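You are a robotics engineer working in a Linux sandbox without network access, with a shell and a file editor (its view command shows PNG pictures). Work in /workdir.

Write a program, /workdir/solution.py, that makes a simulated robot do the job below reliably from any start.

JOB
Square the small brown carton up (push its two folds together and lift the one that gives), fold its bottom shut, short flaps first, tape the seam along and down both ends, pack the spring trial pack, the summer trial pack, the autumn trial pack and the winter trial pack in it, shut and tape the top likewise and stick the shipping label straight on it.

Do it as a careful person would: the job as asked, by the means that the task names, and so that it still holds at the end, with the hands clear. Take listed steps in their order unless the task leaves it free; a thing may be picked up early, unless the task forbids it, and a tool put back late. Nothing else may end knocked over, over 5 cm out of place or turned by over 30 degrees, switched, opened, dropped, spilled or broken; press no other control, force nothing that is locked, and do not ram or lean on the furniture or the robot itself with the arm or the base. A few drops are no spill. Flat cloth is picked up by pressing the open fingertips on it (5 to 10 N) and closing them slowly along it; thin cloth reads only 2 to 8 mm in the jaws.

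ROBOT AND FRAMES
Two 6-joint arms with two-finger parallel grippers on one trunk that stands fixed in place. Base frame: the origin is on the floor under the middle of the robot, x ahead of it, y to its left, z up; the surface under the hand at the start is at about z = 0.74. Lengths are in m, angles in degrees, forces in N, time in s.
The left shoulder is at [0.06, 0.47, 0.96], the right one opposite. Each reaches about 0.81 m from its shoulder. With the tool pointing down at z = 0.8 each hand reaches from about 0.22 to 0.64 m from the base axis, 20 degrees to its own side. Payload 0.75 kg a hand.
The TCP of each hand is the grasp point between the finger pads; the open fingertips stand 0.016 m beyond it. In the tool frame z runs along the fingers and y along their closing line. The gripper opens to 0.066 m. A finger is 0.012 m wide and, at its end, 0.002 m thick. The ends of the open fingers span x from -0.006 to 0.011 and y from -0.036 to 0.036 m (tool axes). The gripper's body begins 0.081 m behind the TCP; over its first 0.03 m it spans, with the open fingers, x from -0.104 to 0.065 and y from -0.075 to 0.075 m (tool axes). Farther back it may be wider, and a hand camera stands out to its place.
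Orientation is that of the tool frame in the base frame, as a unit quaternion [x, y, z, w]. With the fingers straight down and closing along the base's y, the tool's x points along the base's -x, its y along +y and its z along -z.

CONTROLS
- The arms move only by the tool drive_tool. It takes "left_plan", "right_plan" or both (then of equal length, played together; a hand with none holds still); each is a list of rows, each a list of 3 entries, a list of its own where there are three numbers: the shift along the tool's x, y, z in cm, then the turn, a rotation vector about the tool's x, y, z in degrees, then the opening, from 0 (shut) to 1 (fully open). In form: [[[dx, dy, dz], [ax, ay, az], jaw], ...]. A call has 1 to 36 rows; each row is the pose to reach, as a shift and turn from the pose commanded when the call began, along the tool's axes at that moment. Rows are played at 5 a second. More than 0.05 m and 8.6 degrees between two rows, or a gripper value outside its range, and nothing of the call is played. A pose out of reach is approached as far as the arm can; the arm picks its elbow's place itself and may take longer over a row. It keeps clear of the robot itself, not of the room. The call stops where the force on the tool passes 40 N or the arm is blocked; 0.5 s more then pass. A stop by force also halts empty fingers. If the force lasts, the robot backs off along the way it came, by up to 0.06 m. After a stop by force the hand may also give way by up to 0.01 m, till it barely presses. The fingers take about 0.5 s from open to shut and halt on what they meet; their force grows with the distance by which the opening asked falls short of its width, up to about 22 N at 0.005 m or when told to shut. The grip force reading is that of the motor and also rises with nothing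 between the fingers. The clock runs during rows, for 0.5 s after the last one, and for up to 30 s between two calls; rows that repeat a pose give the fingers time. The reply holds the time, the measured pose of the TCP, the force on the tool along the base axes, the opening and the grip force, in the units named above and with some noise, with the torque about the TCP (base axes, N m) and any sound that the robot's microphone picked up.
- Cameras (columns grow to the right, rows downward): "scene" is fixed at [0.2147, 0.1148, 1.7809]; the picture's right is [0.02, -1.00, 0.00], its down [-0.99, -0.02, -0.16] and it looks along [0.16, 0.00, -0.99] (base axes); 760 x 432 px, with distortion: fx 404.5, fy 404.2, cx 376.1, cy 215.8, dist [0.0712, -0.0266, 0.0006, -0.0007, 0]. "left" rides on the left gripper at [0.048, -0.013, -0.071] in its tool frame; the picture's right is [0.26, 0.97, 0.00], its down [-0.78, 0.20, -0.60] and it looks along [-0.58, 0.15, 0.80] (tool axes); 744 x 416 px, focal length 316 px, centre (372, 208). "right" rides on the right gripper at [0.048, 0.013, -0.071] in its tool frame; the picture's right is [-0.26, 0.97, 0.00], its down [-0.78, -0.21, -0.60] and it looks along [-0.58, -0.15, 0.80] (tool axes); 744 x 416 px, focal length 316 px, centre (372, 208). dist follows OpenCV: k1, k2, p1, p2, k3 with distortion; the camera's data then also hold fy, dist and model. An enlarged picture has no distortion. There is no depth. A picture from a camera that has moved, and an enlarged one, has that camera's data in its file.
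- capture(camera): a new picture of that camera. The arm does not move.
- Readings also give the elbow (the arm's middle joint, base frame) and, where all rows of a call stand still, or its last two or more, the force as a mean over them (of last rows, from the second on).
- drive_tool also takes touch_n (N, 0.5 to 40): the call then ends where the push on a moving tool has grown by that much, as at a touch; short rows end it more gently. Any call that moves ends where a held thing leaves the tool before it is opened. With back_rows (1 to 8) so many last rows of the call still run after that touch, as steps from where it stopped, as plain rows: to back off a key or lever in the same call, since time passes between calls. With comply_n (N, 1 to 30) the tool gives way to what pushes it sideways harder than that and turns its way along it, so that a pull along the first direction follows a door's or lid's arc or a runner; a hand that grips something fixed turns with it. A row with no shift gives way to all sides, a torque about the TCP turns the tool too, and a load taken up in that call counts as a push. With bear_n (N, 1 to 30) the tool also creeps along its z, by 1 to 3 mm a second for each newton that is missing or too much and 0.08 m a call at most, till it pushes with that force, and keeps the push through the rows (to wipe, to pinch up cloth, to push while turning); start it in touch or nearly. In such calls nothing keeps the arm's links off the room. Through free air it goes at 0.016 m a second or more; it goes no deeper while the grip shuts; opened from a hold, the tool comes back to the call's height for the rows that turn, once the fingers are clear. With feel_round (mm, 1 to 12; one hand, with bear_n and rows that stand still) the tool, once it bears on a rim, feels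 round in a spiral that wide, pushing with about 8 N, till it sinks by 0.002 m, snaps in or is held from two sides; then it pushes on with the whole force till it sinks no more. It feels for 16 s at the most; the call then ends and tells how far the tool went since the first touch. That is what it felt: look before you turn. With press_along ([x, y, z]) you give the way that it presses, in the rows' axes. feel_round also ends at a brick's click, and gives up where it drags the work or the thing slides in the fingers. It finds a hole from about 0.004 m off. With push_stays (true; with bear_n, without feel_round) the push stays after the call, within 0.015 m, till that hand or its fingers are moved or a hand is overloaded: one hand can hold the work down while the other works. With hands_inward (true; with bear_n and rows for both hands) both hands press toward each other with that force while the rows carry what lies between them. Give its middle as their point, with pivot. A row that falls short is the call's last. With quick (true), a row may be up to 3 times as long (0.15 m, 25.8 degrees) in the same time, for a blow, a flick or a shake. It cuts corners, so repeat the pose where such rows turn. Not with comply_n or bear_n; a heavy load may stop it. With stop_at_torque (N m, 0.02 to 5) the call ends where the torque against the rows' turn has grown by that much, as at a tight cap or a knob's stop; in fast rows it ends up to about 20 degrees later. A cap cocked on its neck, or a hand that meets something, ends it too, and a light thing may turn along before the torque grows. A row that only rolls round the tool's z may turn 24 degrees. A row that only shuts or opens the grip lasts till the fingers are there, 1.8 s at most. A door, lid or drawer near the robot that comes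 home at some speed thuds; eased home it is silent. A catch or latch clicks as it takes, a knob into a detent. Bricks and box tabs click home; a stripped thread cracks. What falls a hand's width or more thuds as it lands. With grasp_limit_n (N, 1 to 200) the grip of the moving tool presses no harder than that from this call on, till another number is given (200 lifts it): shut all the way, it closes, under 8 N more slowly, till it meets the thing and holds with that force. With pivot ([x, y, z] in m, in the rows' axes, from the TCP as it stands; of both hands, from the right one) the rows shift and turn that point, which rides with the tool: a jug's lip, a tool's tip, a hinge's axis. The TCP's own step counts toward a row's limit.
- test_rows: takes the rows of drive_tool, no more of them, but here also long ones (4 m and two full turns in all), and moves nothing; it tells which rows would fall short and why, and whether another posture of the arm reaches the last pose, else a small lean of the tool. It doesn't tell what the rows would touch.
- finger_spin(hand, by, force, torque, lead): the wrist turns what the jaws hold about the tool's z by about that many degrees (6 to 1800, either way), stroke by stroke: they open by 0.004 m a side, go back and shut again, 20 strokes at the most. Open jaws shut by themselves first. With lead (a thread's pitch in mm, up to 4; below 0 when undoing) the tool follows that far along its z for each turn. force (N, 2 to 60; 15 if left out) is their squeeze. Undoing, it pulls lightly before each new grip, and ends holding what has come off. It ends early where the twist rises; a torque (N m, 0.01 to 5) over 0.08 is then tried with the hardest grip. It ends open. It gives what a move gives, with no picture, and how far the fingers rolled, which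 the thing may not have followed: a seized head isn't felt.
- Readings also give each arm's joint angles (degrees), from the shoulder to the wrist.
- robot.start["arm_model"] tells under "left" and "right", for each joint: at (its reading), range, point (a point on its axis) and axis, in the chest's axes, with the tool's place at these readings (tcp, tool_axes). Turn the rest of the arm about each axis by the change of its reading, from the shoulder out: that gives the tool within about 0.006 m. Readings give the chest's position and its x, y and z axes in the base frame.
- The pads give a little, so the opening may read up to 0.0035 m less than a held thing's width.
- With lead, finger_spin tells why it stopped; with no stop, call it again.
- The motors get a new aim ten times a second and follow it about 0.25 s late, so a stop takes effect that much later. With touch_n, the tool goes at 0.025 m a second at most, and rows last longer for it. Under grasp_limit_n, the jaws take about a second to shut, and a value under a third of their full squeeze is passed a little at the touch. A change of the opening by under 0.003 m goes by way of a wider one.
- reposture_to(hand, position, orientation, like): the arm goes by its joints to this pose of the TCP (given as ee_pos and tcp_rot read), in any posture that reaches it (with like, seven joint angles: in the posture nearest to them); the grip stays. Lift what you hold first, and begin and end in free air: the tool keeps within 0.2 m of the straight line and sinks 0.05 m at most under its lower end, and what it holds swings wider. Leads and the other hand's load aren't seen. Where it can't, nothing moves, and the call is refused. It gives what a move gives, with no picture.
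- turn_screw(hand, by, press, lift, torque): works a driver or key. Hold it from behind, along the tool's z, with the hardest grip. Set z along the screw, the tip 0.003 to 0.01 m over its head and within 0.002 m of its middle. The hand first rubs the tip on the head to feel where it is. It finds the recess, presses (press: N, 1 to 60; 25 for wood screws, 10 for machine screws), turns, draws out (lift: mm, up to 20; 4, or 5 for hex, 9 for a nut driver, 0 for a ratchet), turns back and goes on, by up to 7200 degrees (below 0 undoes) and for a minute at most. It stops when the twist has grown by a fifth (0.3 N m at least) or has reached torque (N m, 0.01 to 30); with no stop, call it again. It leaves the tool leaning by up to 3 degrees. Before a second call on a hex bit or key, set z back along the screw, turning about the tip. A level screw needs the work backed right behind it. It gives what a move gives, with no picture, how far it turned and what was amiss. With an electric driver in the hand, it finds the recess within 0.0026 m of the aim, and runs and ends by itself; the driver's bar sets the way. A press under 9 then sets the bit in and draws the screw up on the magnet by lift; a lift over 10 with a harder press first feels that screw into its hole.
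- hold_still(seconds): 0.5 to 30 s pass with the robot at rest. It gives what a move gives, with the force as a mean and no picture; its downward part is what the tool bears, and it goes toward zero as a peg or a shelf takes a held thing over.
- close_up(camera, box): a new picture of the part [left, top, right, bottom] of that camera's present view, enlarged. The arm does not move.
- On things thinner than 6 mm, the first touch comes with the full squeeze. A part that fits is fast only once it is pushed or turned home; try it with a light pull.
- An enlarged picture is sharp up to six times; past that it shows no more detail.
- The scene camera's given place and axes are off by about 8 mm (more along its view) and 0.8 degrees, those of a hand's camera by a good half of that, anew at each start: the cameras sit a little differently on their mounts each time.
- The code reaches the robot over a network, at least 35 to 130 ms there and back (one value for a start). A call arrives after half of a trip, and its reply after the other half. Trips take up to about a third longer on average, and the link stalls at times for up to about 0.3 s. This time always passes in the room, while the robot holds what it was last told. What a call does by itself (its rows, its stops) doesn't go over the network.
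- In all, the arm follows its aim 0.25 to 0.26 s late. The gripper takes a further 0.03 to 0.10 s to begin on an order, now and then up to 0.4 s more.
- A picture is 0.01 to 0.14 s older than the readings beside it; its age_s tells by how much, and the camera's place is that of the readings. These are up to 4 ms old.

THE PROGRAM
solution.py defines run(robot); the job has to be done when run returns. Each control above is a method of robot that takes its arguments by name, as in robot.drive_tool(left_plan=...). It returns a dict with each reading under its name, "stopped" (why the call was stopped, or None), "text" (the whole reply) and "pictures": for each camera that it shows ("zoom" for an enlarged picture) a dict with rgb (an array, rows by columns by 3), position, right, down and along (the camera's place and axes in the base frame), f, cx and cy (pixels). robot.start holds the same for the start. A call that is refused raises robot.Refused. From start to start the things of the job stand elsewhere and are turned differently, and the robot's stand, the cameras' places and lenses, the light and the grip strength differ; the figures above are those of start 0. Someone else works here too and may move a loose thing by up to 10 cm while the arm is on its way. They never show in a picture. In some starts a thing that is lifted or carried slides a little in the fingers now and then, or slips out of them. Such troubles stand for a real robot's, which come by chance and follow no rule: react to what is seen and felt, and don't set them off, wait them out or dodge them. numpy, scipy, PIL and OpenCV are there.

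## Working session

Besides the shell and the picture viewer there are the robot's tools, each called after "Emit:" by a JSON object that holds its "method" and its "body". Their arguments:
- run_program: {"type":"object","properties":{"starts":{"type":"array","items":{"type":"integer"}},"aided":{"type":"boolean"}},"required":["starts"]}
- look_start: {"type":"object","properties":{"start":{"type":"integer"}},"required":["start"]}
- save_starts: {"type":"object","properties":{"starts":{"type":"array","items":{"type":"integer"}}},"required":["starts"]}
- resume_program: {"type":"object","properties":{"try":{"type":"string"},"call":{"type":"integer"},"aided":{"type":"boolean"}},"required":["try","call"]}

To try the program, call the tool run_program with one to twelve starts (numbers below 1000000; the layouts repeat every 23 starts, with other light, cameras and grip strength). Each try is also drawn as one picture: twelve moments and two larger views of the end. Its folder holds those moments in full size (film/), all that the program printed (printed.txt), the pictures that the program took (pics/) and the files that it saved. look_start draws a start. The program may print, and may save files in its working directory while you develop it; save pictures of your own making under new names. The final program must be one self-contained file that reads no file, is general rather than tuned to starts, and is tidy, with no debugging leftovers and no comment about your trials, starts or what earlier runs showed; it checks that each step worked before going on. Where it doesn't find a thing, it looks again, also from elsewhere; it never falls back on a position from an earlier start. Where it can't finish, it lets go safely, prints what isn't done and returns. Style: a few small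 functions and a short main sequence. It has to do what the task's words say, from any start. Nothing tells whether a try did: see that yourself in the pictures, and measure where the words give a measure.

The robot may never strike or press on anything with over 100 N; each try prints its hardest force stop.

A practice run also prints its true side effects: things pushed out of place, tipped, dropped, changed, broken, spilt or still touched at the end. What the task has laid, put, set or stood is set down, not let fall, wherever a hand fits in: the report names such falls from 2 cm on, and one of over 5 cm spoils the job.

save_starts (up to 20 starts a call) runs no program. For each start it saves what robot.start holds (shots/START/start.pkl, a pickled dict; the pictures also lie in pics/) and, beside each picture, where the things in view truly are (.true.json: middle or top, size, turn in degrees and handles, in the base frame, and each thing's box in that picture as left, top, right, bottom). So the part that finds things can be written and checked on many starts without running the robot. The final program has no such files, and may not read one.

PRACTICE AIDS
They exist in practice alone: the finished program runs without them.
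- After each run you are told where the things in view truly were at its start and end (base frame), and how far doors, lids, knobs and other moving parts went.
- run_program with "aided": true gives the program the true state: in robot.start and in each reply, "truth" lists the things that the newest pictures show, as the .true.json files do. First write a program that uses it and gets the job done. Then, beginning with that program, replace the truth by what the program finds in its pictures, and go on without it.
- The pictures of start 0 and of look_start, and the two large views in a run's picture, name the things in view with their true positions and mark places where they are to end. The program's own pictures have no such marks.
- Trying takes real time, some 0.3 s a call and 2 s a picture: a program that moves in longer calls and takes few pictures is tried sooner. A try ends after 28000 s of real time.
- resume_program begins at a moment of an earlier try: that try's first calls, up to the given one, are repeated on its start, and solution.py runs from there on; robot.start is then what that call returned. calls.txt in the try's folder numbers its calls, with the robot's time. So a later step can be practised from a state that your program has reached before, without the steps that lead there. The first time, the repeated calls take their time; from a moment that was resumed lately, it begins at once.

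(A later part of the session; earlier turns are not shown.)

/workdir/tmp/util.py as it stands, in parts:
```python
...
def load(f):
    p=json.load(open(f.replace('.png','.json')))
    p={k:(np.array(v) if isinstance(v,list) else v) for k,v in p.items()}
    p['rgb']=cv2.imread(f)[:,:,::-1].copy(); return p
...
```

View /workdir/tmp/a.png

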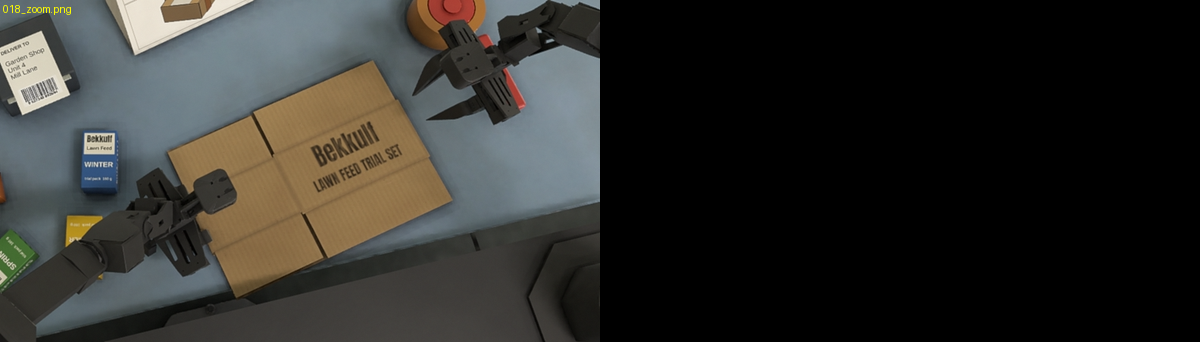

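```bash
cd /workdir; ls; cat b.sh l.sh; cat src/core.py src/rig.py src/dev.py
```

```text
__pycache__
b.sh
l.sh
pics
runs
shots
solution.py
src
start0
tmp
#!/bin/bash
# build solution.py for an experiment
cd /workdir; cat src/core.py src/rig.py src/dev.py "$@" > solution.py; python3 -m py_compile solution.py && date
#!/bin/bash
# log and montage of the last run:  l.sh [pattern] [cols] [width]
cd /workdir; R=$(ls -d runs/* | sort -V | tail -1); echo $R; date; cat $R/log.txt | cut -c1-260 | tail -${N:-60}
F=$(ls $R/pics/*${1:-zoom}*.png 2>/dev/null | grep -v /000_ | tail -${M:-12}); [ -n "$F" ] && python3 tmp/mont.py tmp/a.png ${2:-3} ${3:-500} $F; true
import cv2
import numpy as np
from scipy.optimize import least_squares
from scipy.spatial.transform import Rotation

SIDES = ("left", "right")
TABLE = 0.74
TIP = 0.016                      # fingertips beyond the TCP
JAW = 0.066                      # widest opening
LIMITS = np.array([[-175, 175], [-104, 70], [2, 178], [-175, 175], [-105, 126], [-175, 175]], float)
UPPER, CRANK, FORE, HAND = 0.3059, 11.23, 0.3, 0.2
X, Y, Z = np.eye(3)


class Failed(Exception):
    """A step of the job cannot be done."""


# ---------------------------------------------------------------- geometry

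def unit(v):
    v = np.asarray(v, float)
    return v / np.linalg.norm(v)


def wrap(a, period=360.0):
    return (a + period / 2) % period - period / 2


def sind(a):
    return np.sin(np.radians(a))


def cosd(a):
    return np.cos(np.radians(a))


def heading(v):
    return float(np.degrees(np.arctan2(v[1], v[0])))


def shift(*p):
    T = np.eye(4)
    T[:3, 3] = p[0] if len(p) == 1 else p
    return T


def turn(axis, angle, about=(0, 0, 0)):
    T = np.eye(4)
    T[:3, :3] = cv2.Rodrigues(unit(axis) * np.radians(angle))[0]
    T[:3, 3] = np.asarray(about, float) - T[:3, :3] @ about
    return T


def rotvec(T):
    return Rotation.from_matrix(T[:3, :3]).as_rotvec(degrees=True)


def twist(v):
    """Pose from a shift (m) and a rotation vector (degrees)."""
    T = shift(v[:3])
    T[:3, :3] = cv2.Rodrigues(np.radians(np.asarray(v[3:6], float)))[0]
    return T


def inv(T):
    return np.linalg.inv(T)


def apply(T, points):
    return np.asarray(points, float) @ T[:3, :3].T + T[:3, 3]


def tool(p, z, x=None, y=None):
    """Pose at p with its z axis along z and its x (or y) axis as near as may be to the one given."""
    z = unit(z)
    y = unit(np.cross(z, x)) if y is None else unit(np.cross(z, np.cross(y, z)))
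    T = shift(p)
    T[:3, :3] = np.column_stack([np.cross(y, z), y, z])
    return T


def tip(p, z, x=None, y=None):
    """Like tool, but p is where the fingertips are."""
    return tool(p, z, x, y) @ shift(0, 0, -TIP)


# -------------------------------------------------------------- kinematics

def mirror(side):
    return 1.0 if side == "right" else -1.0


def shoulder(side):
    return np.array([0.06, -0.47 * mirror(side), 0.96])


def links(side, q):
    """Frames of the elbow, the wrist and the TCP for joint angles q."""
    s = mirror(side)
    elbow = shift(shoulder(side)) @ turn(Z, s * q[0]) @ turn(Y, q[1]) @ shift(UPPER * sind(CRANK), 0, UPPER * cosd(CRANK))
    wrist = elbow @ turn(Y, q[2] - 90) @ shift(FORE, 0, 0) @ turn(X, s * q[3]) @ turn(Y, q[4])
    return elbow, wrist, wrist @ turn(X, s * q[5]) @ shift(HAND, 0, 0) @ turn(Y, 90)


def joints(side, T, near):
    """Joint angles for the pose T that continue from the angles near; None if it is too far away."""
    s = mirror(side)
    w = T[:3, 3] - HAND * T[:3, 2] - shoulder(side)
    d = np.linalg.norm(w)
    if not 0.05 < d < UPPER + FORE - 0.002:
        return None
    yaw = heading(w)
    lean = heading([w[2], np.hypot(w[0], w[1])]) - np.degrees(np.arccos((UPPER**2 + d * d - FORE**2) / (2 * UPPER * d)))
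    pitch = lean + 90 - np.degrees(np.arccos((UPPER**2 + FORE**2 - d * d) / (2 * UPPER * FORE)))
    M = turn(Y, -pitch) @ turn(Z, -yaw) @ T @ turn(Y, -90)
    a, b, c = heading([-M[2, 0], M[1, 0]]), np.degrees(np.arccos(np.clip(M[0, 0], -1, 1))), heading([M[0, 2], M[0, 1]])
    options = [np.array([s * yaw, lean - CRANK, pitch + 90 - lean + CRANK,
                         near[3] + wrap(s * a + k - near[3]), -b if k else b, near[5] + wrap(s * c + k - near[5])])
               for k in (0, 180)]
    return min(options, key=lambda q: np.abs(q - near).sum())


def margin(q):
    """Degrees to the nearest joint limit."""
    return -99.0 if q is None else float(min((q - LIMITS[:, 0]).min(), (LIMITS[:, 1] - q).min()))


def between(A, B, step, angle, extra=0.0, count=None):
    """Poses from A (left out) to B: a straight line, the fingers swinging the shortest way while they roll."""
    axis = np.cross(A[:3, 2], B[:3, 2])
    swing = heading([A[:3, 2] @ B[:3, 2], np.linalg.norm(axis)])
    axis = axis if swing > 1e-6 else X
    roll = heading((turn(axis, swing) @ A)[:3, :3].T @ B[:3, 0]) + extra
    n = count or int(max(1, np.ceil(np.linalg.norm(B[:3, 3] - A[:3, 3]) / step), np.ceil(np.hypot(swing, roll) / angle)))
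    poses = []
    for t in np.arange(1, n + 1) / n:
        T = turn(axis, swing * t) @ A @ turn(Z, roll * t)
        T[:3, 3] = A[:3, 3] + t * (B[:3, 3] - A[:3, 3])
        poses.append(T)
    return poses


def follow(side, poses, q):
    """The least margin to the joint limits along the poses, and the joint angles at their end."""
    worst = 99.0
    for T in poses:
        p = joints(side, T, q)
        worst = min(worst, margin(p))
        q = q if p is None else p
    return worst, q


# ------------------------------------------------------------------ motion

class Rig:
    """The robot, moved by poses in the base frame."""

    def __init__(self, robot):
        self.robot = robot
        self.last = robot.start
        self.aim = {s: self.pose(s) for s in SIDES}
        self.jaw = {s: float(np.clip(round(self.width(s) / JAW, 1), 0, 1)) for s in SIDES}

    def pose(self, side):
        T = shift(self.last[side + "_ee_pos"])
        T[:3, :3] = Rotation.from_quat(self.last[side + "_tcp_rot"]).as_matrix()
        return T

    def angles(self, side):
        return np.delete(np.array(self.last[side + "_joint angles"], float), 2)

    def width(self, side):
        return self.last[side + "_gripper_width"]

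    def force(self, side):
        return np.array(self.last[side + "_ft_force"])

    def legs(self, side, ways, step, angle):
        """Rows (pose, opening) for each of the ways; a way is a pose, an opening, both, or None to wait."""
        A, jaw, q, legs = self.aim[side], self.jaw[side], self.angles(side), []
        for way in ways:
            B, jaw = way if isinstance(way, tuple) else (A, jaw) if way is None else (A, way) if np.isscalar(way) else (way, jaw)
            tries = []
            for extra in (0, 360, -360):
                poses = between(A, B, step, angle, extra)
                tries.append((*follow(side, poses, q), extra, len(poses)))
                if abs(tries[-1][1][5]) < 178:
                    break
            worst, q, extra, n = max(tries, key=lambda t: t[0])
            if worst < 0:
                self.warn(side, worst, B, q)
            legs.append((A, B, extra, n, jaw))
            A = B
        return legs

    def warn(self, *a):
        pass

    def move(self, left=None, right=None, step=0.03, angle=7.0, **options):
        """Take one or both hands through their ways, in step with each other. Returns False if stopped early."""
        plans = {s: w if isinstance(w, list) else [w] for s, w in zip(SIDES, (left, right)) if w is not None}
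        count = max(len(w) for w in plans.values())
        legs = {s: self.legs(s, w + [None] * (count - len(w)), step, angle) for s, w in plans.items()}
        rows = {s: [] for s in plans}
        for k in range(count):
            n = max(legs[s][k][3] for s in plans)
            for s in plans:
                A, B, extra, _, jaw = legs[s][k]
                rows[s] += [(T, jaw) for T in between(A, B, step, angle, extra, n)]
        total = len(next(iter(rows.values())))
        size = int(np.ceil(total / np.ceil(total / 36)))
        return all(self.play({s: r[k:k + size] for s, r in rows.items()}, options) for k in range(0, total, size))

    def go(self, side, *ways, **options):
        return self.move(**{side: list(ways)}, **options)

    def play(self, rows, options):
        plans = {}
        for s, r in rows.items():
            steps = [(inv(self.aim[s]) @ T, jaw) for T, jaw in r]
            plans[s + "_plan"] = [[(100 * D[:3, 3]).tolist(), rotvec(D).tolist(), float(jaw)] for D, jaw in steps]
        self.last = self.robot.drive_tool(**plans, **options)
        short = "out of reach" in self.last["text"]
        stopped = short or self.last["stopped"]
        for s, r in rows.items():
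            self.aim[s], self.jaw[s] = self.reached(s, r) if stopped else r[-1]
            if short:
                self.aim[s] = self.pose(s)
        return not stopped

    def reached(self, side, rows):
        """The point of the rows' path nearest to where the tool stopped."""
        now, A, near = self.pose(side), self.aim[side], []
        for B, jaw in rows:
            near += [(T, jaw) for T in [A] + between(A, B, 0.001, 0.5)]
            A = B
        return min(near, key=lambda r: np.linalg.norm(r[0][:3, 3] - now[:3, 3]) + 0.002 * np.linalg.norm(rotvec(inv(r[0]) @ now)))

    def look(self, camera):
        return self.robot.capture(camera=camera)["pictures"][camera]

    def resync(self, side, T):
        """Go to a pose by an absolute order, which makes the commanded pose known again."""
        self.last = self.robot.reposture_to(hand=side, position=T[:3, 3].tolist(),
                                            orientation=Rotation.from_matrix(T[:3, :3]).as_quat().tolist())
        self.aim[side] = T


# ================= development only
import pickle, time, os, sys, json
np.set_printoptions(precision=4, suppress=True, linewidth=200)
LOG=open('log.txt','a') if os.path.basename(os.path.dirname(os.getcwd()))=='runs' else sys.stdout
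def log(*a):
    print(*a,file=LOG); LOG.flush()
class Spy:
    def __init__(s,robot):
        s.g=None; s.r=robot; s.start=robot.start; s.Refused=robot.Refused; s.n=0; s.truth={}; s.note(robot.start); s.hist=[]
    def note(s,r):
        if 'truth' in r:
            s.now={t['name'].replace('small brown carton','C').strip():t for t in r['truth']}
            s.truth.update(s.now)
    def __getattr__(s,name):
        f=getattr(s.r,name)
        def call(**kw):
            if s.g is not None and s.n: snap(s.g,str(s.n))
            r=f(**kw); s.n+=1; s.note(r)
            s.hist.append((s.n,name,kw,{k:v for k,v in r.items() if k!='pictures'}))
            lines=[l for l in r['text'].split('\n') if not l.startswith(('clock','left_','right_','chest','left j','right j','stops so far')) and 'times; it has' not in l]
            if (r.get('stopped') and 'as much as was asked' not in r['stopped']) or (not r.get('stopped') and lines and name not in('capture','close_up')): log('  #%d %s:'%(s.n,name),str(r.get('stopped') or '')[:90],'|',' / '.join(l[:200] for l in lines if l not in str(r.get('stopped')) and str(r.get('stopped')) not in l))
            return r
        return call
Rig.warn=lambda s,side,worst,B,q: log('  LIMIT',side,round(worst,1),B[:3,3],q.round(0))
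def show(g,h,tag=''):
    P=g.pose(h); A=g.aim[h]
    log(tag,h[0],'#%d t%.0f'%(g.robot.n,g.last['clock']),'p',P[:3,3],'e',((P-A)[:3,3]*1000).round(0),rotvec(P@inv(A)).round(1),'F',g.force(h),'M',g.last[h+'_moment'],'w',g.width(h),'q',g.angles(h).round(0))
def st(g,tag='',cap=False):
    if cap: g.look('scene')
    t=g.robot.now
    s=' '.join(''.join(w[0] for w in k.split()[1:])+'=%.1f'%v['now'] for k,v in sorted(t.items()) if 'now' in v)
    c=t.get('C')
    log(tag,'#%d'%g.robot.n,s,'|',(c['centre'],c['yaw'],c['tilt']) if c else None,'| F',g.force('left'),g.force('right'))
def project(pic,P):
    d=np.array(P,float)-pic['position']
    x=d@pic['right']/(d@pic['along']); y=d@pic['down']/(d@pic['along'])
    if 'dist' in pic:
        k1,k2,p1,p2,k3=pic['dist']; r2=x*x+y*y; s=1+k1*r2+k2*r2*r2+k3*r2**3
        x,y=x*s+2*p1*x*y+p2*(r2+2*x*x),y*s+p1*(r2+2*y*y)+2*p2*x*y
    return np.stack([pic['cx']+pic['f']*x,pic['cy']+pic.get('fy',pic['f'])*y],-1)
def peek(g,P,half=130,cam='scene'):
    pic=g.scene0 if cam=='scene' else g.look(cam)
    u,v=project(pic,P); H,W=pic['rgb'].shape[:2]
    hw=half*(pic['f']/450 if cam=='scene' else 1); hh=hw*H/W
    u=np.clip(u,hw,W-hw); v=np.clip(v,hh,H-hh)
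    return g.robot.close_up(camera=cam,box=[int(u-hw),int(v-hh),int(u+hw),int(v+hh)])
def snap(g,name,**extra):
    os.makedirs('ck',exist_ok=True)
    d={k:v for k,v in g.__dict__.items() if k not in('robot','scene0')}
    d['last']={k:v for k,v in d['last'].items() if k!='pictures'}
    pickle.dump((d,extra,g.robot.n,g.robot.truth,{k:(v if k!='rgb' else np.zeros(v.shape[:2]+(0,))) for k,v in g.scene0.items()}),open('ck/%s.pkl'%name,'wb'))
def checkpoint(g,name,**extra):
    snap(g,name,**extra); log('CHECKPOINT',name,'call',g.robot.n,'t',g.last['clock'])
def begin(robot,run=None,name=None):
    spy=Spy(robot)
    if run is None:
        g=Rig(spy); g.scene0=robot.start['pictures']['scene']; spy.g=g; return g,{}
    import glob
    d,extra,n,truth,scene0=pickle.load(open(glob.glob('/workdir/runs/%03d_*/ck/%s.pkl'%(run,name))[0],'rb')); g=Rig.__new__(Rig); g.__dict__.update(d); g.robot=spy; spy.n=n; spy.truth={**truth,**spy.truth}
    g.scene0=scene0; spy.g=g; log('resumed at',n,'clock',g.last['clock'],robot.start.get('clock'))
    return g,extra
def CF(g):
    c=g.robot.truth['C']; return shift(c['centre'][0],c['centre'][1],0.74)@turn(Z,c['yaw'])
def wall(g):
    t=g.robot.now
    for k in('C left wall','C right wall'):
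        if k in t: return t[k]['now']
    return 180-t['C back wall']['now']
```

```bash
cd /workdir; ls tmp; cat tmp/e1.py; ls runs 2>/dev/null | head -30; ls -d */ 
```

```text
a.png
e1.py
m0.png
m12.png
m18.png
m6.png
mont.py
util.py
def run(robot):
    g,_=begin(robot)
    g.scene0=pickle.load(open('/workdir/shots/9/start.pkl','rb'))['pictures']['scene']
    g.aim['left']=shift(-0.009,-0.022,-0.001)@g.pose('left'); g.aim['right']=shift(-0.007,0.035,0.007)@g.pose('right')
    g.jaw={'left':1.0,'right':0.6}
    C=shift(0.365,-0.088,0.74)@turn(Z,-81)
    u=C[:3,0]
    # relax a little, close the left fingers about the outer one
    A=shift(-0.008*u)@g.aim['left']; s=np.sign(u@A[:3,1])
    g.move([(A@shift(0,-s*0.033*k/6,0),1-k/6) for k in range(1,7)],shift(0.008*u+[0,0,0.01])@g.aim['right']); st(g,'closed',cap=True)
    PR=lambda u,z,t: C@tip([u,0,z],[-sind(t),0,-cosd(t)],x=[1,0,0])
    L0=g.aim['left']; pt=apply(L0,[0,0,TIP]); v=C[:3,1]
    for a,tl in ((35,10),(50,20),(65,30)):
        g.move(turn(v,-tl,pt)@shift(-0.01*u+[0,0,0.004])@L0,PR(0.11+0.15*cosd(a)+0.006,0.15*sind(a)-0.008,55),step=0.01); st(g,a); peek(g,[0.35,-0.15,0.8],170)
    show(g,'left');show(g,'right')
    checkpoint(g,'end',C=C)
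002_start1
004_start5
005_start5
006_start5
007_start4
008_start20
009_start20
010_start20
011_start20
012_start20
013_start9
014_start9
015_start9
016_start9
__pycache__/
pics/
runs/
shots/
src/
start0/
tmp/
```

View /workdir/start0/pics/000_scene.png

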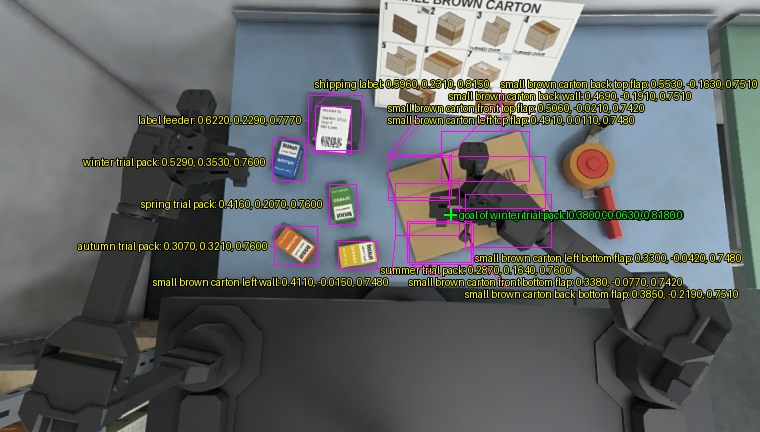

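```bash
cd /workdir; cat shots/9/pics/000_scene.true.json | python3 -c "
import json,sys
for t in json.load(sys.stdin): print(t)"; cat runs/014_start9/log.txt | cut -c1-220; ls runs/014_start9 runs/014_start9/pics; cat runs/014_start9/calls.txt | cut -c1-120 | head -70
```

```text
time_s
things
VARIANT y 42 x 42
 l #4 t8 p [0.3036 0.0616 0.8302] e [ 0.  1. -2.] [ 0.3  0.2 -0.1] F [ 0.6 -0.5  1.1] M [-0.08, 0.05, -0.13] w 0.0 q [ 52.  22. 120.  94.  16. -23.]
 r #5 t9 p [ 0.3986 -0.3589  0.83  ] e [-2.  0. -2.] [-0.   0.2  0.4] F [ 0.1 -0.7  1.3] M [0.09, 0.09, 0.0] w 0.0001 q [  -3.   24.  116.   46.   63. -136.]
  #7 drive_tool: stopped in row 8 (left hand): the force on the tool changed by as much as was asked; the c | 
  #8 drive_tool: stopped in row 7 (right hand): the force on the tool changed by as much as was asked; the  | 
{'left': np.float64(-0.0012499999999999734), 'right': np.float64(0.006250000000000089)}
0.018 #9 bbf=0.0 btf=0.0 bw=178.0 fbf=0.0 ftf=0.0 lbf=0.0 ltf=0.0 lw=2.0 | ([0.335, -0.076, 0.742], -77.0, 0) | F [-2.1  2.9  2.3] [ 1.7  0.1 -0.1]
0.03 #10 bbf=0.0 btf=0.0 bw=178.0 fbf=0.1 ftf=0.0 lbf=0.0 ltf=0.0 lw=2.0 | ([0.339, -0.078, 0.742], -77.0, 0) | F [-9.1 19.7 15.5] [  4.7 -12.    3.6]
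0.04 #11 bbf=0.0 btf=0.0 bw=178.0 fbf=0.1 ftf=0.1 lbf=0.0 ltf=0.0 lw=2.0 | ([0.342, -0.081, 0.742], -77.0, 0) | F [-12.6  28.9  22.6] [  7.2 -19.4   4.3]
  #12 drive_tool: stopped in row 2 (left hand): the force on the tool passed its limit at 40 N (the readings | stops so far: 1, the hardest at 40 N
0.047 #12 bbf=0.0 btf=0.0 bw=178.0 fbf=0.1 ftf=0.1 lbf=0.0 ltf=0.0 lw=2.0 | ([0.344, -0.083, 0.742], -77.0, 0) | F [ 0.8 -0.7  1. ] [-0.3 -0.5  0. ]
  #13 drive_tool:  | stops so far: 1, the hardest at 40 N
0.05 #13 bbf=0.0 btf=0.0 bw=177.1 fbf=0.1 ftf=0.1 lbf=0.0 ltf=0.0 lw=2.9 | ([0.346, -0.084, 0.745], -77.0, 1) | F [-5.3 12.7  7.3] [ 4.3 -7.3 -4.2]
 l #13 t21 p [0.3188 0.0419 0.7533] e [ 5. 25.  2.] [1.4 1.1 1.6] F [-5.3 12.7  7.3] M [-0.12, 0.15, -0.03] w 0.0 q [ 53.  37. 113. 117.  17. -45.]
 r #13 t21 p [ 0.4081 -0.3508  0.7714] e [ 20. -45.  -8.] [-1.6 -1.2 -5.8] F [ 4.3 -7.3 -4.2] M [-0.1, -0.1, -0.07] w 0.0001 q [  -1.   32.  118.   54.   52. -142.]
  #15 drive_tool:  | stops so far: 1, the hardest at 40 N
VARIANT y 42 x 10
  #16 drive_tool:  | stops so far: 1, the hardest at 40 N
  #17 reposture_to:  | stops so far: 1, the hardest at 40 N
 l #17 t26 p [0.3098 0.0583 0.8258] e [-4.  5. -6.] [1.  0.9 0.3] F [-1.9  3.1  1.5] M [-0.04, 0.07, -0.11] w 0.0 q [ 52.  23. 118.  88.  16. -16.]
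  #18 reposture_to:  | stops so far: 1, the hardest at 40 N
 r #18 t27 p [ 0.407  -0.3605  0.8303] e [-2. -1. -5.] [-0.2  0.6 -0.1] F [ 1.4 -0.5 -0.9] M [-0.02, -0.1, 0.0] w 0.0401 q [  12.   17.  116.   13.   49. -100.]
  #19 drive_tool:  | stops so far: 1, the hardest at 40 N
  #20 drive_tool: stopped in row 8 (left hand): the force on the tool changed by as much as was asked; the c | stops so far: 1, the hardest at 40 N
  #21 drive_tool: stopped in row 9 (right hand): the force on the tool changed by as much as was asked; the  | stops so far: 1, the hardest at 40 N
{'left': np.float64(-0.0012499999999999734), 'right': np.float64(0.0015625000000000222)}
  #22 drive_tool:  | stops so far: 1, the hardest at 40 N
0.018 #22 bbf=0.0 btf=0.0 bw=178.0 fbf=0.1 ftf=0.1 lbf=0.0 ltf=0.0 lw=2.0 | ([0.344, -0.082, 0.742], -77.0, 0) | F [-3.4  5.3  4.1] [ 2.1 -0.2  1. ]
  #23 drive_tool:  | stops so far: 1, the hardest at 40 N
0.03 #23 bbf=0.0 btf=0.0 bw=178.0 fbf=0.1 ftf=0.1 lbf=0.0 ltf=0.0 lw=2.0 | ([0.348, -0.086, 0.742], -78.0, 0) | F [-9.4 19.3 14.9] [ 0.9 -9.9  3.9]
  #24 drive_tool:  | stops so far: 1, the hardest at 40 N
0.04 #24 bbf=0.0 btf=0.0 bw=178.0 fbf=0.1 ftf=0.1 lbf=0.0 ltf=0.0 lw=2.0 | ([0.352, -0.09, 0.742], -78.0, 0) | F [-13.5  29.1  21.4] [  2.1 -18.8   5.2]
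  #25 drive_tool: stopped in row 2 (left hand): the force on the tool passed its limit at 40 N (the readings | stops so far: 2, the hardest at 40 N
0.047 #25 bbf=0.0 btf=0.0 bw=178.0 fbf=0.1 ftf=0.1 lbf=0.0 ltf=0.0 lw=2.0 | ([0.354, -0.093, 0.742], -78.0, 0) | F [1.4 0.1 1.8] [ 1.8 -1.5  3.4]
  #26 drive_tool:  | stops so far: 2, the hardest at 40 N
0.05 #26 bbf=0.0 btf=0.0 bw=178.0 fbf=0.1 ftf=0.1 lbf=0.0 ltf=0.0 lw=2.0 | ([0.355, -0.093, 0.745], -79.0, 2) | F [-3.1  9.8  3.6] [ 2.  -6.7 -3.9]
 l #26 t39 p [0.3285 0.0335 0.752 ] e [ 5. 24.  0.] [1.9 0.8 1.4] F [-3.1  9.8  3.6] M [-0.07, 0.09, -0.06] w 0.0 q [ 53.  38. 110. 109.  16. -38.]
 r #26 t39 p [ 0.4067 -0.3528  0.7713] e [ 10. -47.  -7.] [-1.8  0.5 -4.7] F [ 2.  -6.7 -3.9] M [0.0, -0.13, 0.04] w 0.04 q [ 14.  25. 117.  13.  38. -94.]
  #28 drive_tool:  | stops so far: 2, the hardest at 40 N
VARIANT x 32 x 35
  #29 drive_tool:  | stops so far: 2, the hardest at 40 N
  #30 reposture_to:  | stops so far: 2, the hardest at 40 N
 l #30 t47 p [0.3232 0.0489 0.8262] e [-4.  6. -7.] [ 1.1  0.8 -0. ] F [-3.1  1.9  2. ] M [0.07, 0.09, -0.11] w 0.0401 q [ 53.  26. 107.  36.  23. -56.]
  #31 reposture_to:  | stops so far: 2, the hardest at 40 N
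 r #31 t48 p [ 0.4137 -0.3771  0.8298] e [-2. -1. -3.] [-0.2  0.5  0.1] F [-1.5 -1.   2.3] M [-0.03, -0.07, -0.04] w 0.04 q [  -3.   23.  113.   39.   61. -130.]
  #32 drive_tool:  | stops so far: 2, the hardest at 40 N
  #33 drive_tool: stopped in row 6 (left hand): the force on the tool changed by as much as was asked; the c | stops so far: 2, the hardest at 40 N
  #34 drive_tool: stopped in row 8 (right hand): the force on the tool changed by as much as was asked; the  | stops so far: 2, the hardest at 40 N
{'left': np.float64(0.008125000000000049), 'right': np.float64(0.005312499999999942)}
  #35 drive_tool:  | stops so far: 2, the hardest at 40 N
0.018 #35 bbf=0.0 btf=0.0 bw=178.0 fbf=0.1 ftf=0.1 lbf=0.0 ltf=0.0 lw=2.0 | ([0.355, -0.09, 0.742], -78.0, 0) | F [-2.3  3.3  1.4] [ 1.5 -0.2 -1.1]
  #36 drive_tool:  | stops so far: 2, the hardest at 40 N
0.03 #36 bbf=0.0 btf=0.0 bw=178.0 fbf=0.1 ftf=0.1 lbf=0.0 ltf=0.0 lw=2.0 | ([0.356, -0.09, 0.742], -78.0, 0) | F [-6.  13.8  9.7] [ 5.5 -7.5  1.9]
  #37 drive_tool:  | stops so far: 2, the hardest at 40 N
0.04 #37 bbf=0.0 btf=0.0 bw=178.0 fbf=0.1 ftf=0.1 lbf=0.0 ltf=0.0 lw=2.0 | ([0.359, -0.093, 0.742], -78.0, 0) | F [-10.2  21.9  14.7] [  7.4 -14.4   3.5]
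  #38 drive_tool:  | stops so far: 2, the hardest at 40 N
0.047 #38 bbf=0.0 btf=0.0 bw=178.0 fbf=0.1 ftf=0.1 lbf=0.0 ltf=0.0 lw=2.0 | ([0.362, -0.095, 0.742], -79.0, 0) | F [-12.5  28.   19.6] [  8.1 -19.8  -0.8]
  #39 drive_tool:  | stops so far: 2, the hardest at 40 N
0.05 #39 bbf=0.0 btf=0.0 bw=178.0 fbf=0.1 ftf=0.1 lbf=0.0 ltf=0.0 lw=2.1 | ([0.364, -0.097, 0.745], -80.0, 2) | F [-11.8  28.3  19.2] [  5.6 -20.3  -3.3]
 l #39 t59 p [0.3437 0.0186 0.7642] e [ 7. 20.  2.] [1.5 1.8 2.3] F [-11.8  28.3  19.2] M [0.23, -0.28, 0.51] w 0.0391 q [ 53.  39.  98.  39.  20. -56.]
 r #39 t59 p [ 0.4184 -0.3632  0.7713] e [ 14. -41.  -8.] [-1.6 -0.2 -4.5] F [  5.6 -20.3  -3.3] M [-0.24, -0.04, -0.03] w 0.0399 q [  -0.   31.  115.   46.   49. -133.]
  #41 drive_tool:  | stops so far: 2, the hardest at 40 N
VARIANT y 15 x 48
  #42 drive_tool:  | stops so far: 2, the hardest at 40 N
  #43 reposture_to:  | stops so far: 2, the hardest at 40 N
 l #43 t66 p [0.339  0.0139 0.8377] e [-1.  4. -6.] [1.  0.5 0.1] F [-0.5  2.3  0.8] M [0.09, 0.07, -0.01] w 0.0661 q [56. 36. 81.  8. 50. 62.]
  #44 reposture_to:  | stops so far: 2, the hardest at 40 N
 r #44 t66 p [ 0.4081 -0.379   0.8296] e [-1. -1. -1.] [-0.3  0.1  0.2] F [ 0.9 -0.6  0.7] M [0.06, 0.06, 0.1] w 0.0399 q [  -8.   28.  114.   49.   68. -140.]
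  #45 drive_tool:  | stops so far: 2, the hardest at 40 N
  #46 drive_tool: stopped in row 8 (left hand): the force on the tool changed by as much as was asked; the c | stops so far: 2, the hardest at 40 N
  #47 drive_tool: stopped in row 8 (right hand): the force on the tool changed by as much as was asked; the  | stops so far: 2, the hardest at 40 N
{'left': np.float64(0.0015625000000000222), 'right': np.float64(0.006249999999999978)}
  #48 drive_tool:  | stops so far: 2, the hardest at 40 N
0.018 #48 bbf=0.0 btf=0.0 bw=178.0 fbf=0.1 ftf=0.1 lbf=0.0 ltf=0.0 lw=2.0 | ([0.358, -0.091, 0.742], -80.0, 0) | F [-2.5  4.7  1.5] [ 3.5 -0.8 -1.2]
  #49 drive_tool:  | stops so far: 2, the hardest at 40 N
0.03 #49 bbf=0.0 btf=0.0 bw=178.0 fbf=0.1 ftf=0.1 lbf=0.0 ltf=0.0 lw=2.0 | ([0.357, -0.084, 0.742], -80.0, 0) | F [-7.1 11.3  5.3] [ 3.4 -8.8  3.8]
  #50 drive_tool:  | stops so far: 2, the hardest at 40 N
0.04 #50 bbf=0.0 btf=0.0 bw=178.0 fbf=0.1 ftf=0.1 lbf=0.0 ltf=0.0 lw=2.0 | ([0.36, -0.086, 0.742], -80.0, 0) | F [-9.2 20.3  9.8] [  4.3 -13.2   3.7]
  #51 drive_tool:  | stops so far: 2, the hardest at 40 N
0.047 #51 bbf=0.0 btf=0.0 bw=178.0 fbf=0.1 ftf=0.1 lbf=0.0 ltf=0.0 lw=2.0 | ([0.363, -0.087, 0.742], -81.0, 0) | F [-11.3  26.3  14.2] [  6.1 -19.3   0.4]
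  #52 drive_tool:  | stops so far: 2, the hardest at 40 N
0.05 #52 bbf=0.0 btf=0.0 bw=174.7 fbf=0.1 ftf=0.1 lbf=0.0 ltf=0.0 lw=5.3 | ([0.365, -0.088, 0.743], -81.0, 1) | F [-11.   27.5  14.1] [  5.7 -19.7  -4.4]
 l #52 t78 p [ 0.3573 -0.0128  0.7672] e [ 9. 22.  1.] [2.7 1.  1.3] F [-11.   27.5  14.1] M [0.51, 0.25, -0.04] w 0.0662 q [57. 50. 70.  7. 50. 64.]
 r #52 t78 p [ 0.4061 -0.3593  0.7714] e [  7. -35.  -7.] [-1.3  0.1 -4.1] F [  5.7 -19.7  -4.4] M [-0.25, 0.08, 0.16] w 0.0398 q [  -5.   35.  117.   58.   58. -146.]
runs/014_start9:
calls.txt
film
film.png
log.txt
pics
printed.txt
solution.py

runs/014_start9/pics:
000_left.json
000_left.png
000_right.json
000_right.png
000_scene.json
000_scene.png
002_scene.json
002_scene.png
017_zoom.json
017_zoom.png
033_zoom.json
033_zoom.png
049_zoom.json
049_zoom.png
065_zoom.json
065_zoom.png
1 3.7 s drive_tool
2 3.7 s capture
3 7.6 s drive_tool
4 8.4 s reposture_to
5 9.2 s reposture_to
6 10.3 s drive_tool
7 12.5 s drive_tool
8 14.6 s drive_tool
9 16.0 s drive_tool
10 17.2 s drive_tool
11 18.4 s drive_tool
12 19.3 s drive_tool
13 20.9 s drive_tool
14 21.0 s close_up
15 24.0 s drive_tool
16 25.6 s drive_tool
17 26.5 s reposture_to
18 27.4 s reposture_to
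19 28.4 s drive_tool
20 30.5 s drive_tool
21 32.9 s drive_tool
22 34.4 s drive_tool
23 35.6 s drive_tool
24 36.8 s drive_tool
25 37.7 s drive_tool
26 39.3 s drive_tool
27 39.4 s close_up
28 42.5 s drive_tool
29 45.9 s drive_tool
30 46.7 s reposture_to
31 47.6 s reposture_to
32 48.7 s drive_tool
33 50.4 s drive_tool
34 52.5 s drive_tool
35 53.9 s drive_tool
36 55.1 s drive_tool
37 56.3 s drive_tool
38 57.3 s drive_tool
39 58.7 s drive_tool
40 58.8 s close_up
41 61.6 s drive_tool
42 64.9 s drive_tool
43 65.8 s reposture_to
44 66.5 s reposture_to
45 67.5 s drive_tool
46 69.7 s drive_tool
47 71.9 s drive_tool
48 73.3 s drive_tool
49 74.5 s drive_tool
50 75.7 s drive_tool
51 76.7 s drive_tool
52 78.1 s drive_tool
53 78.2 s close_up
```

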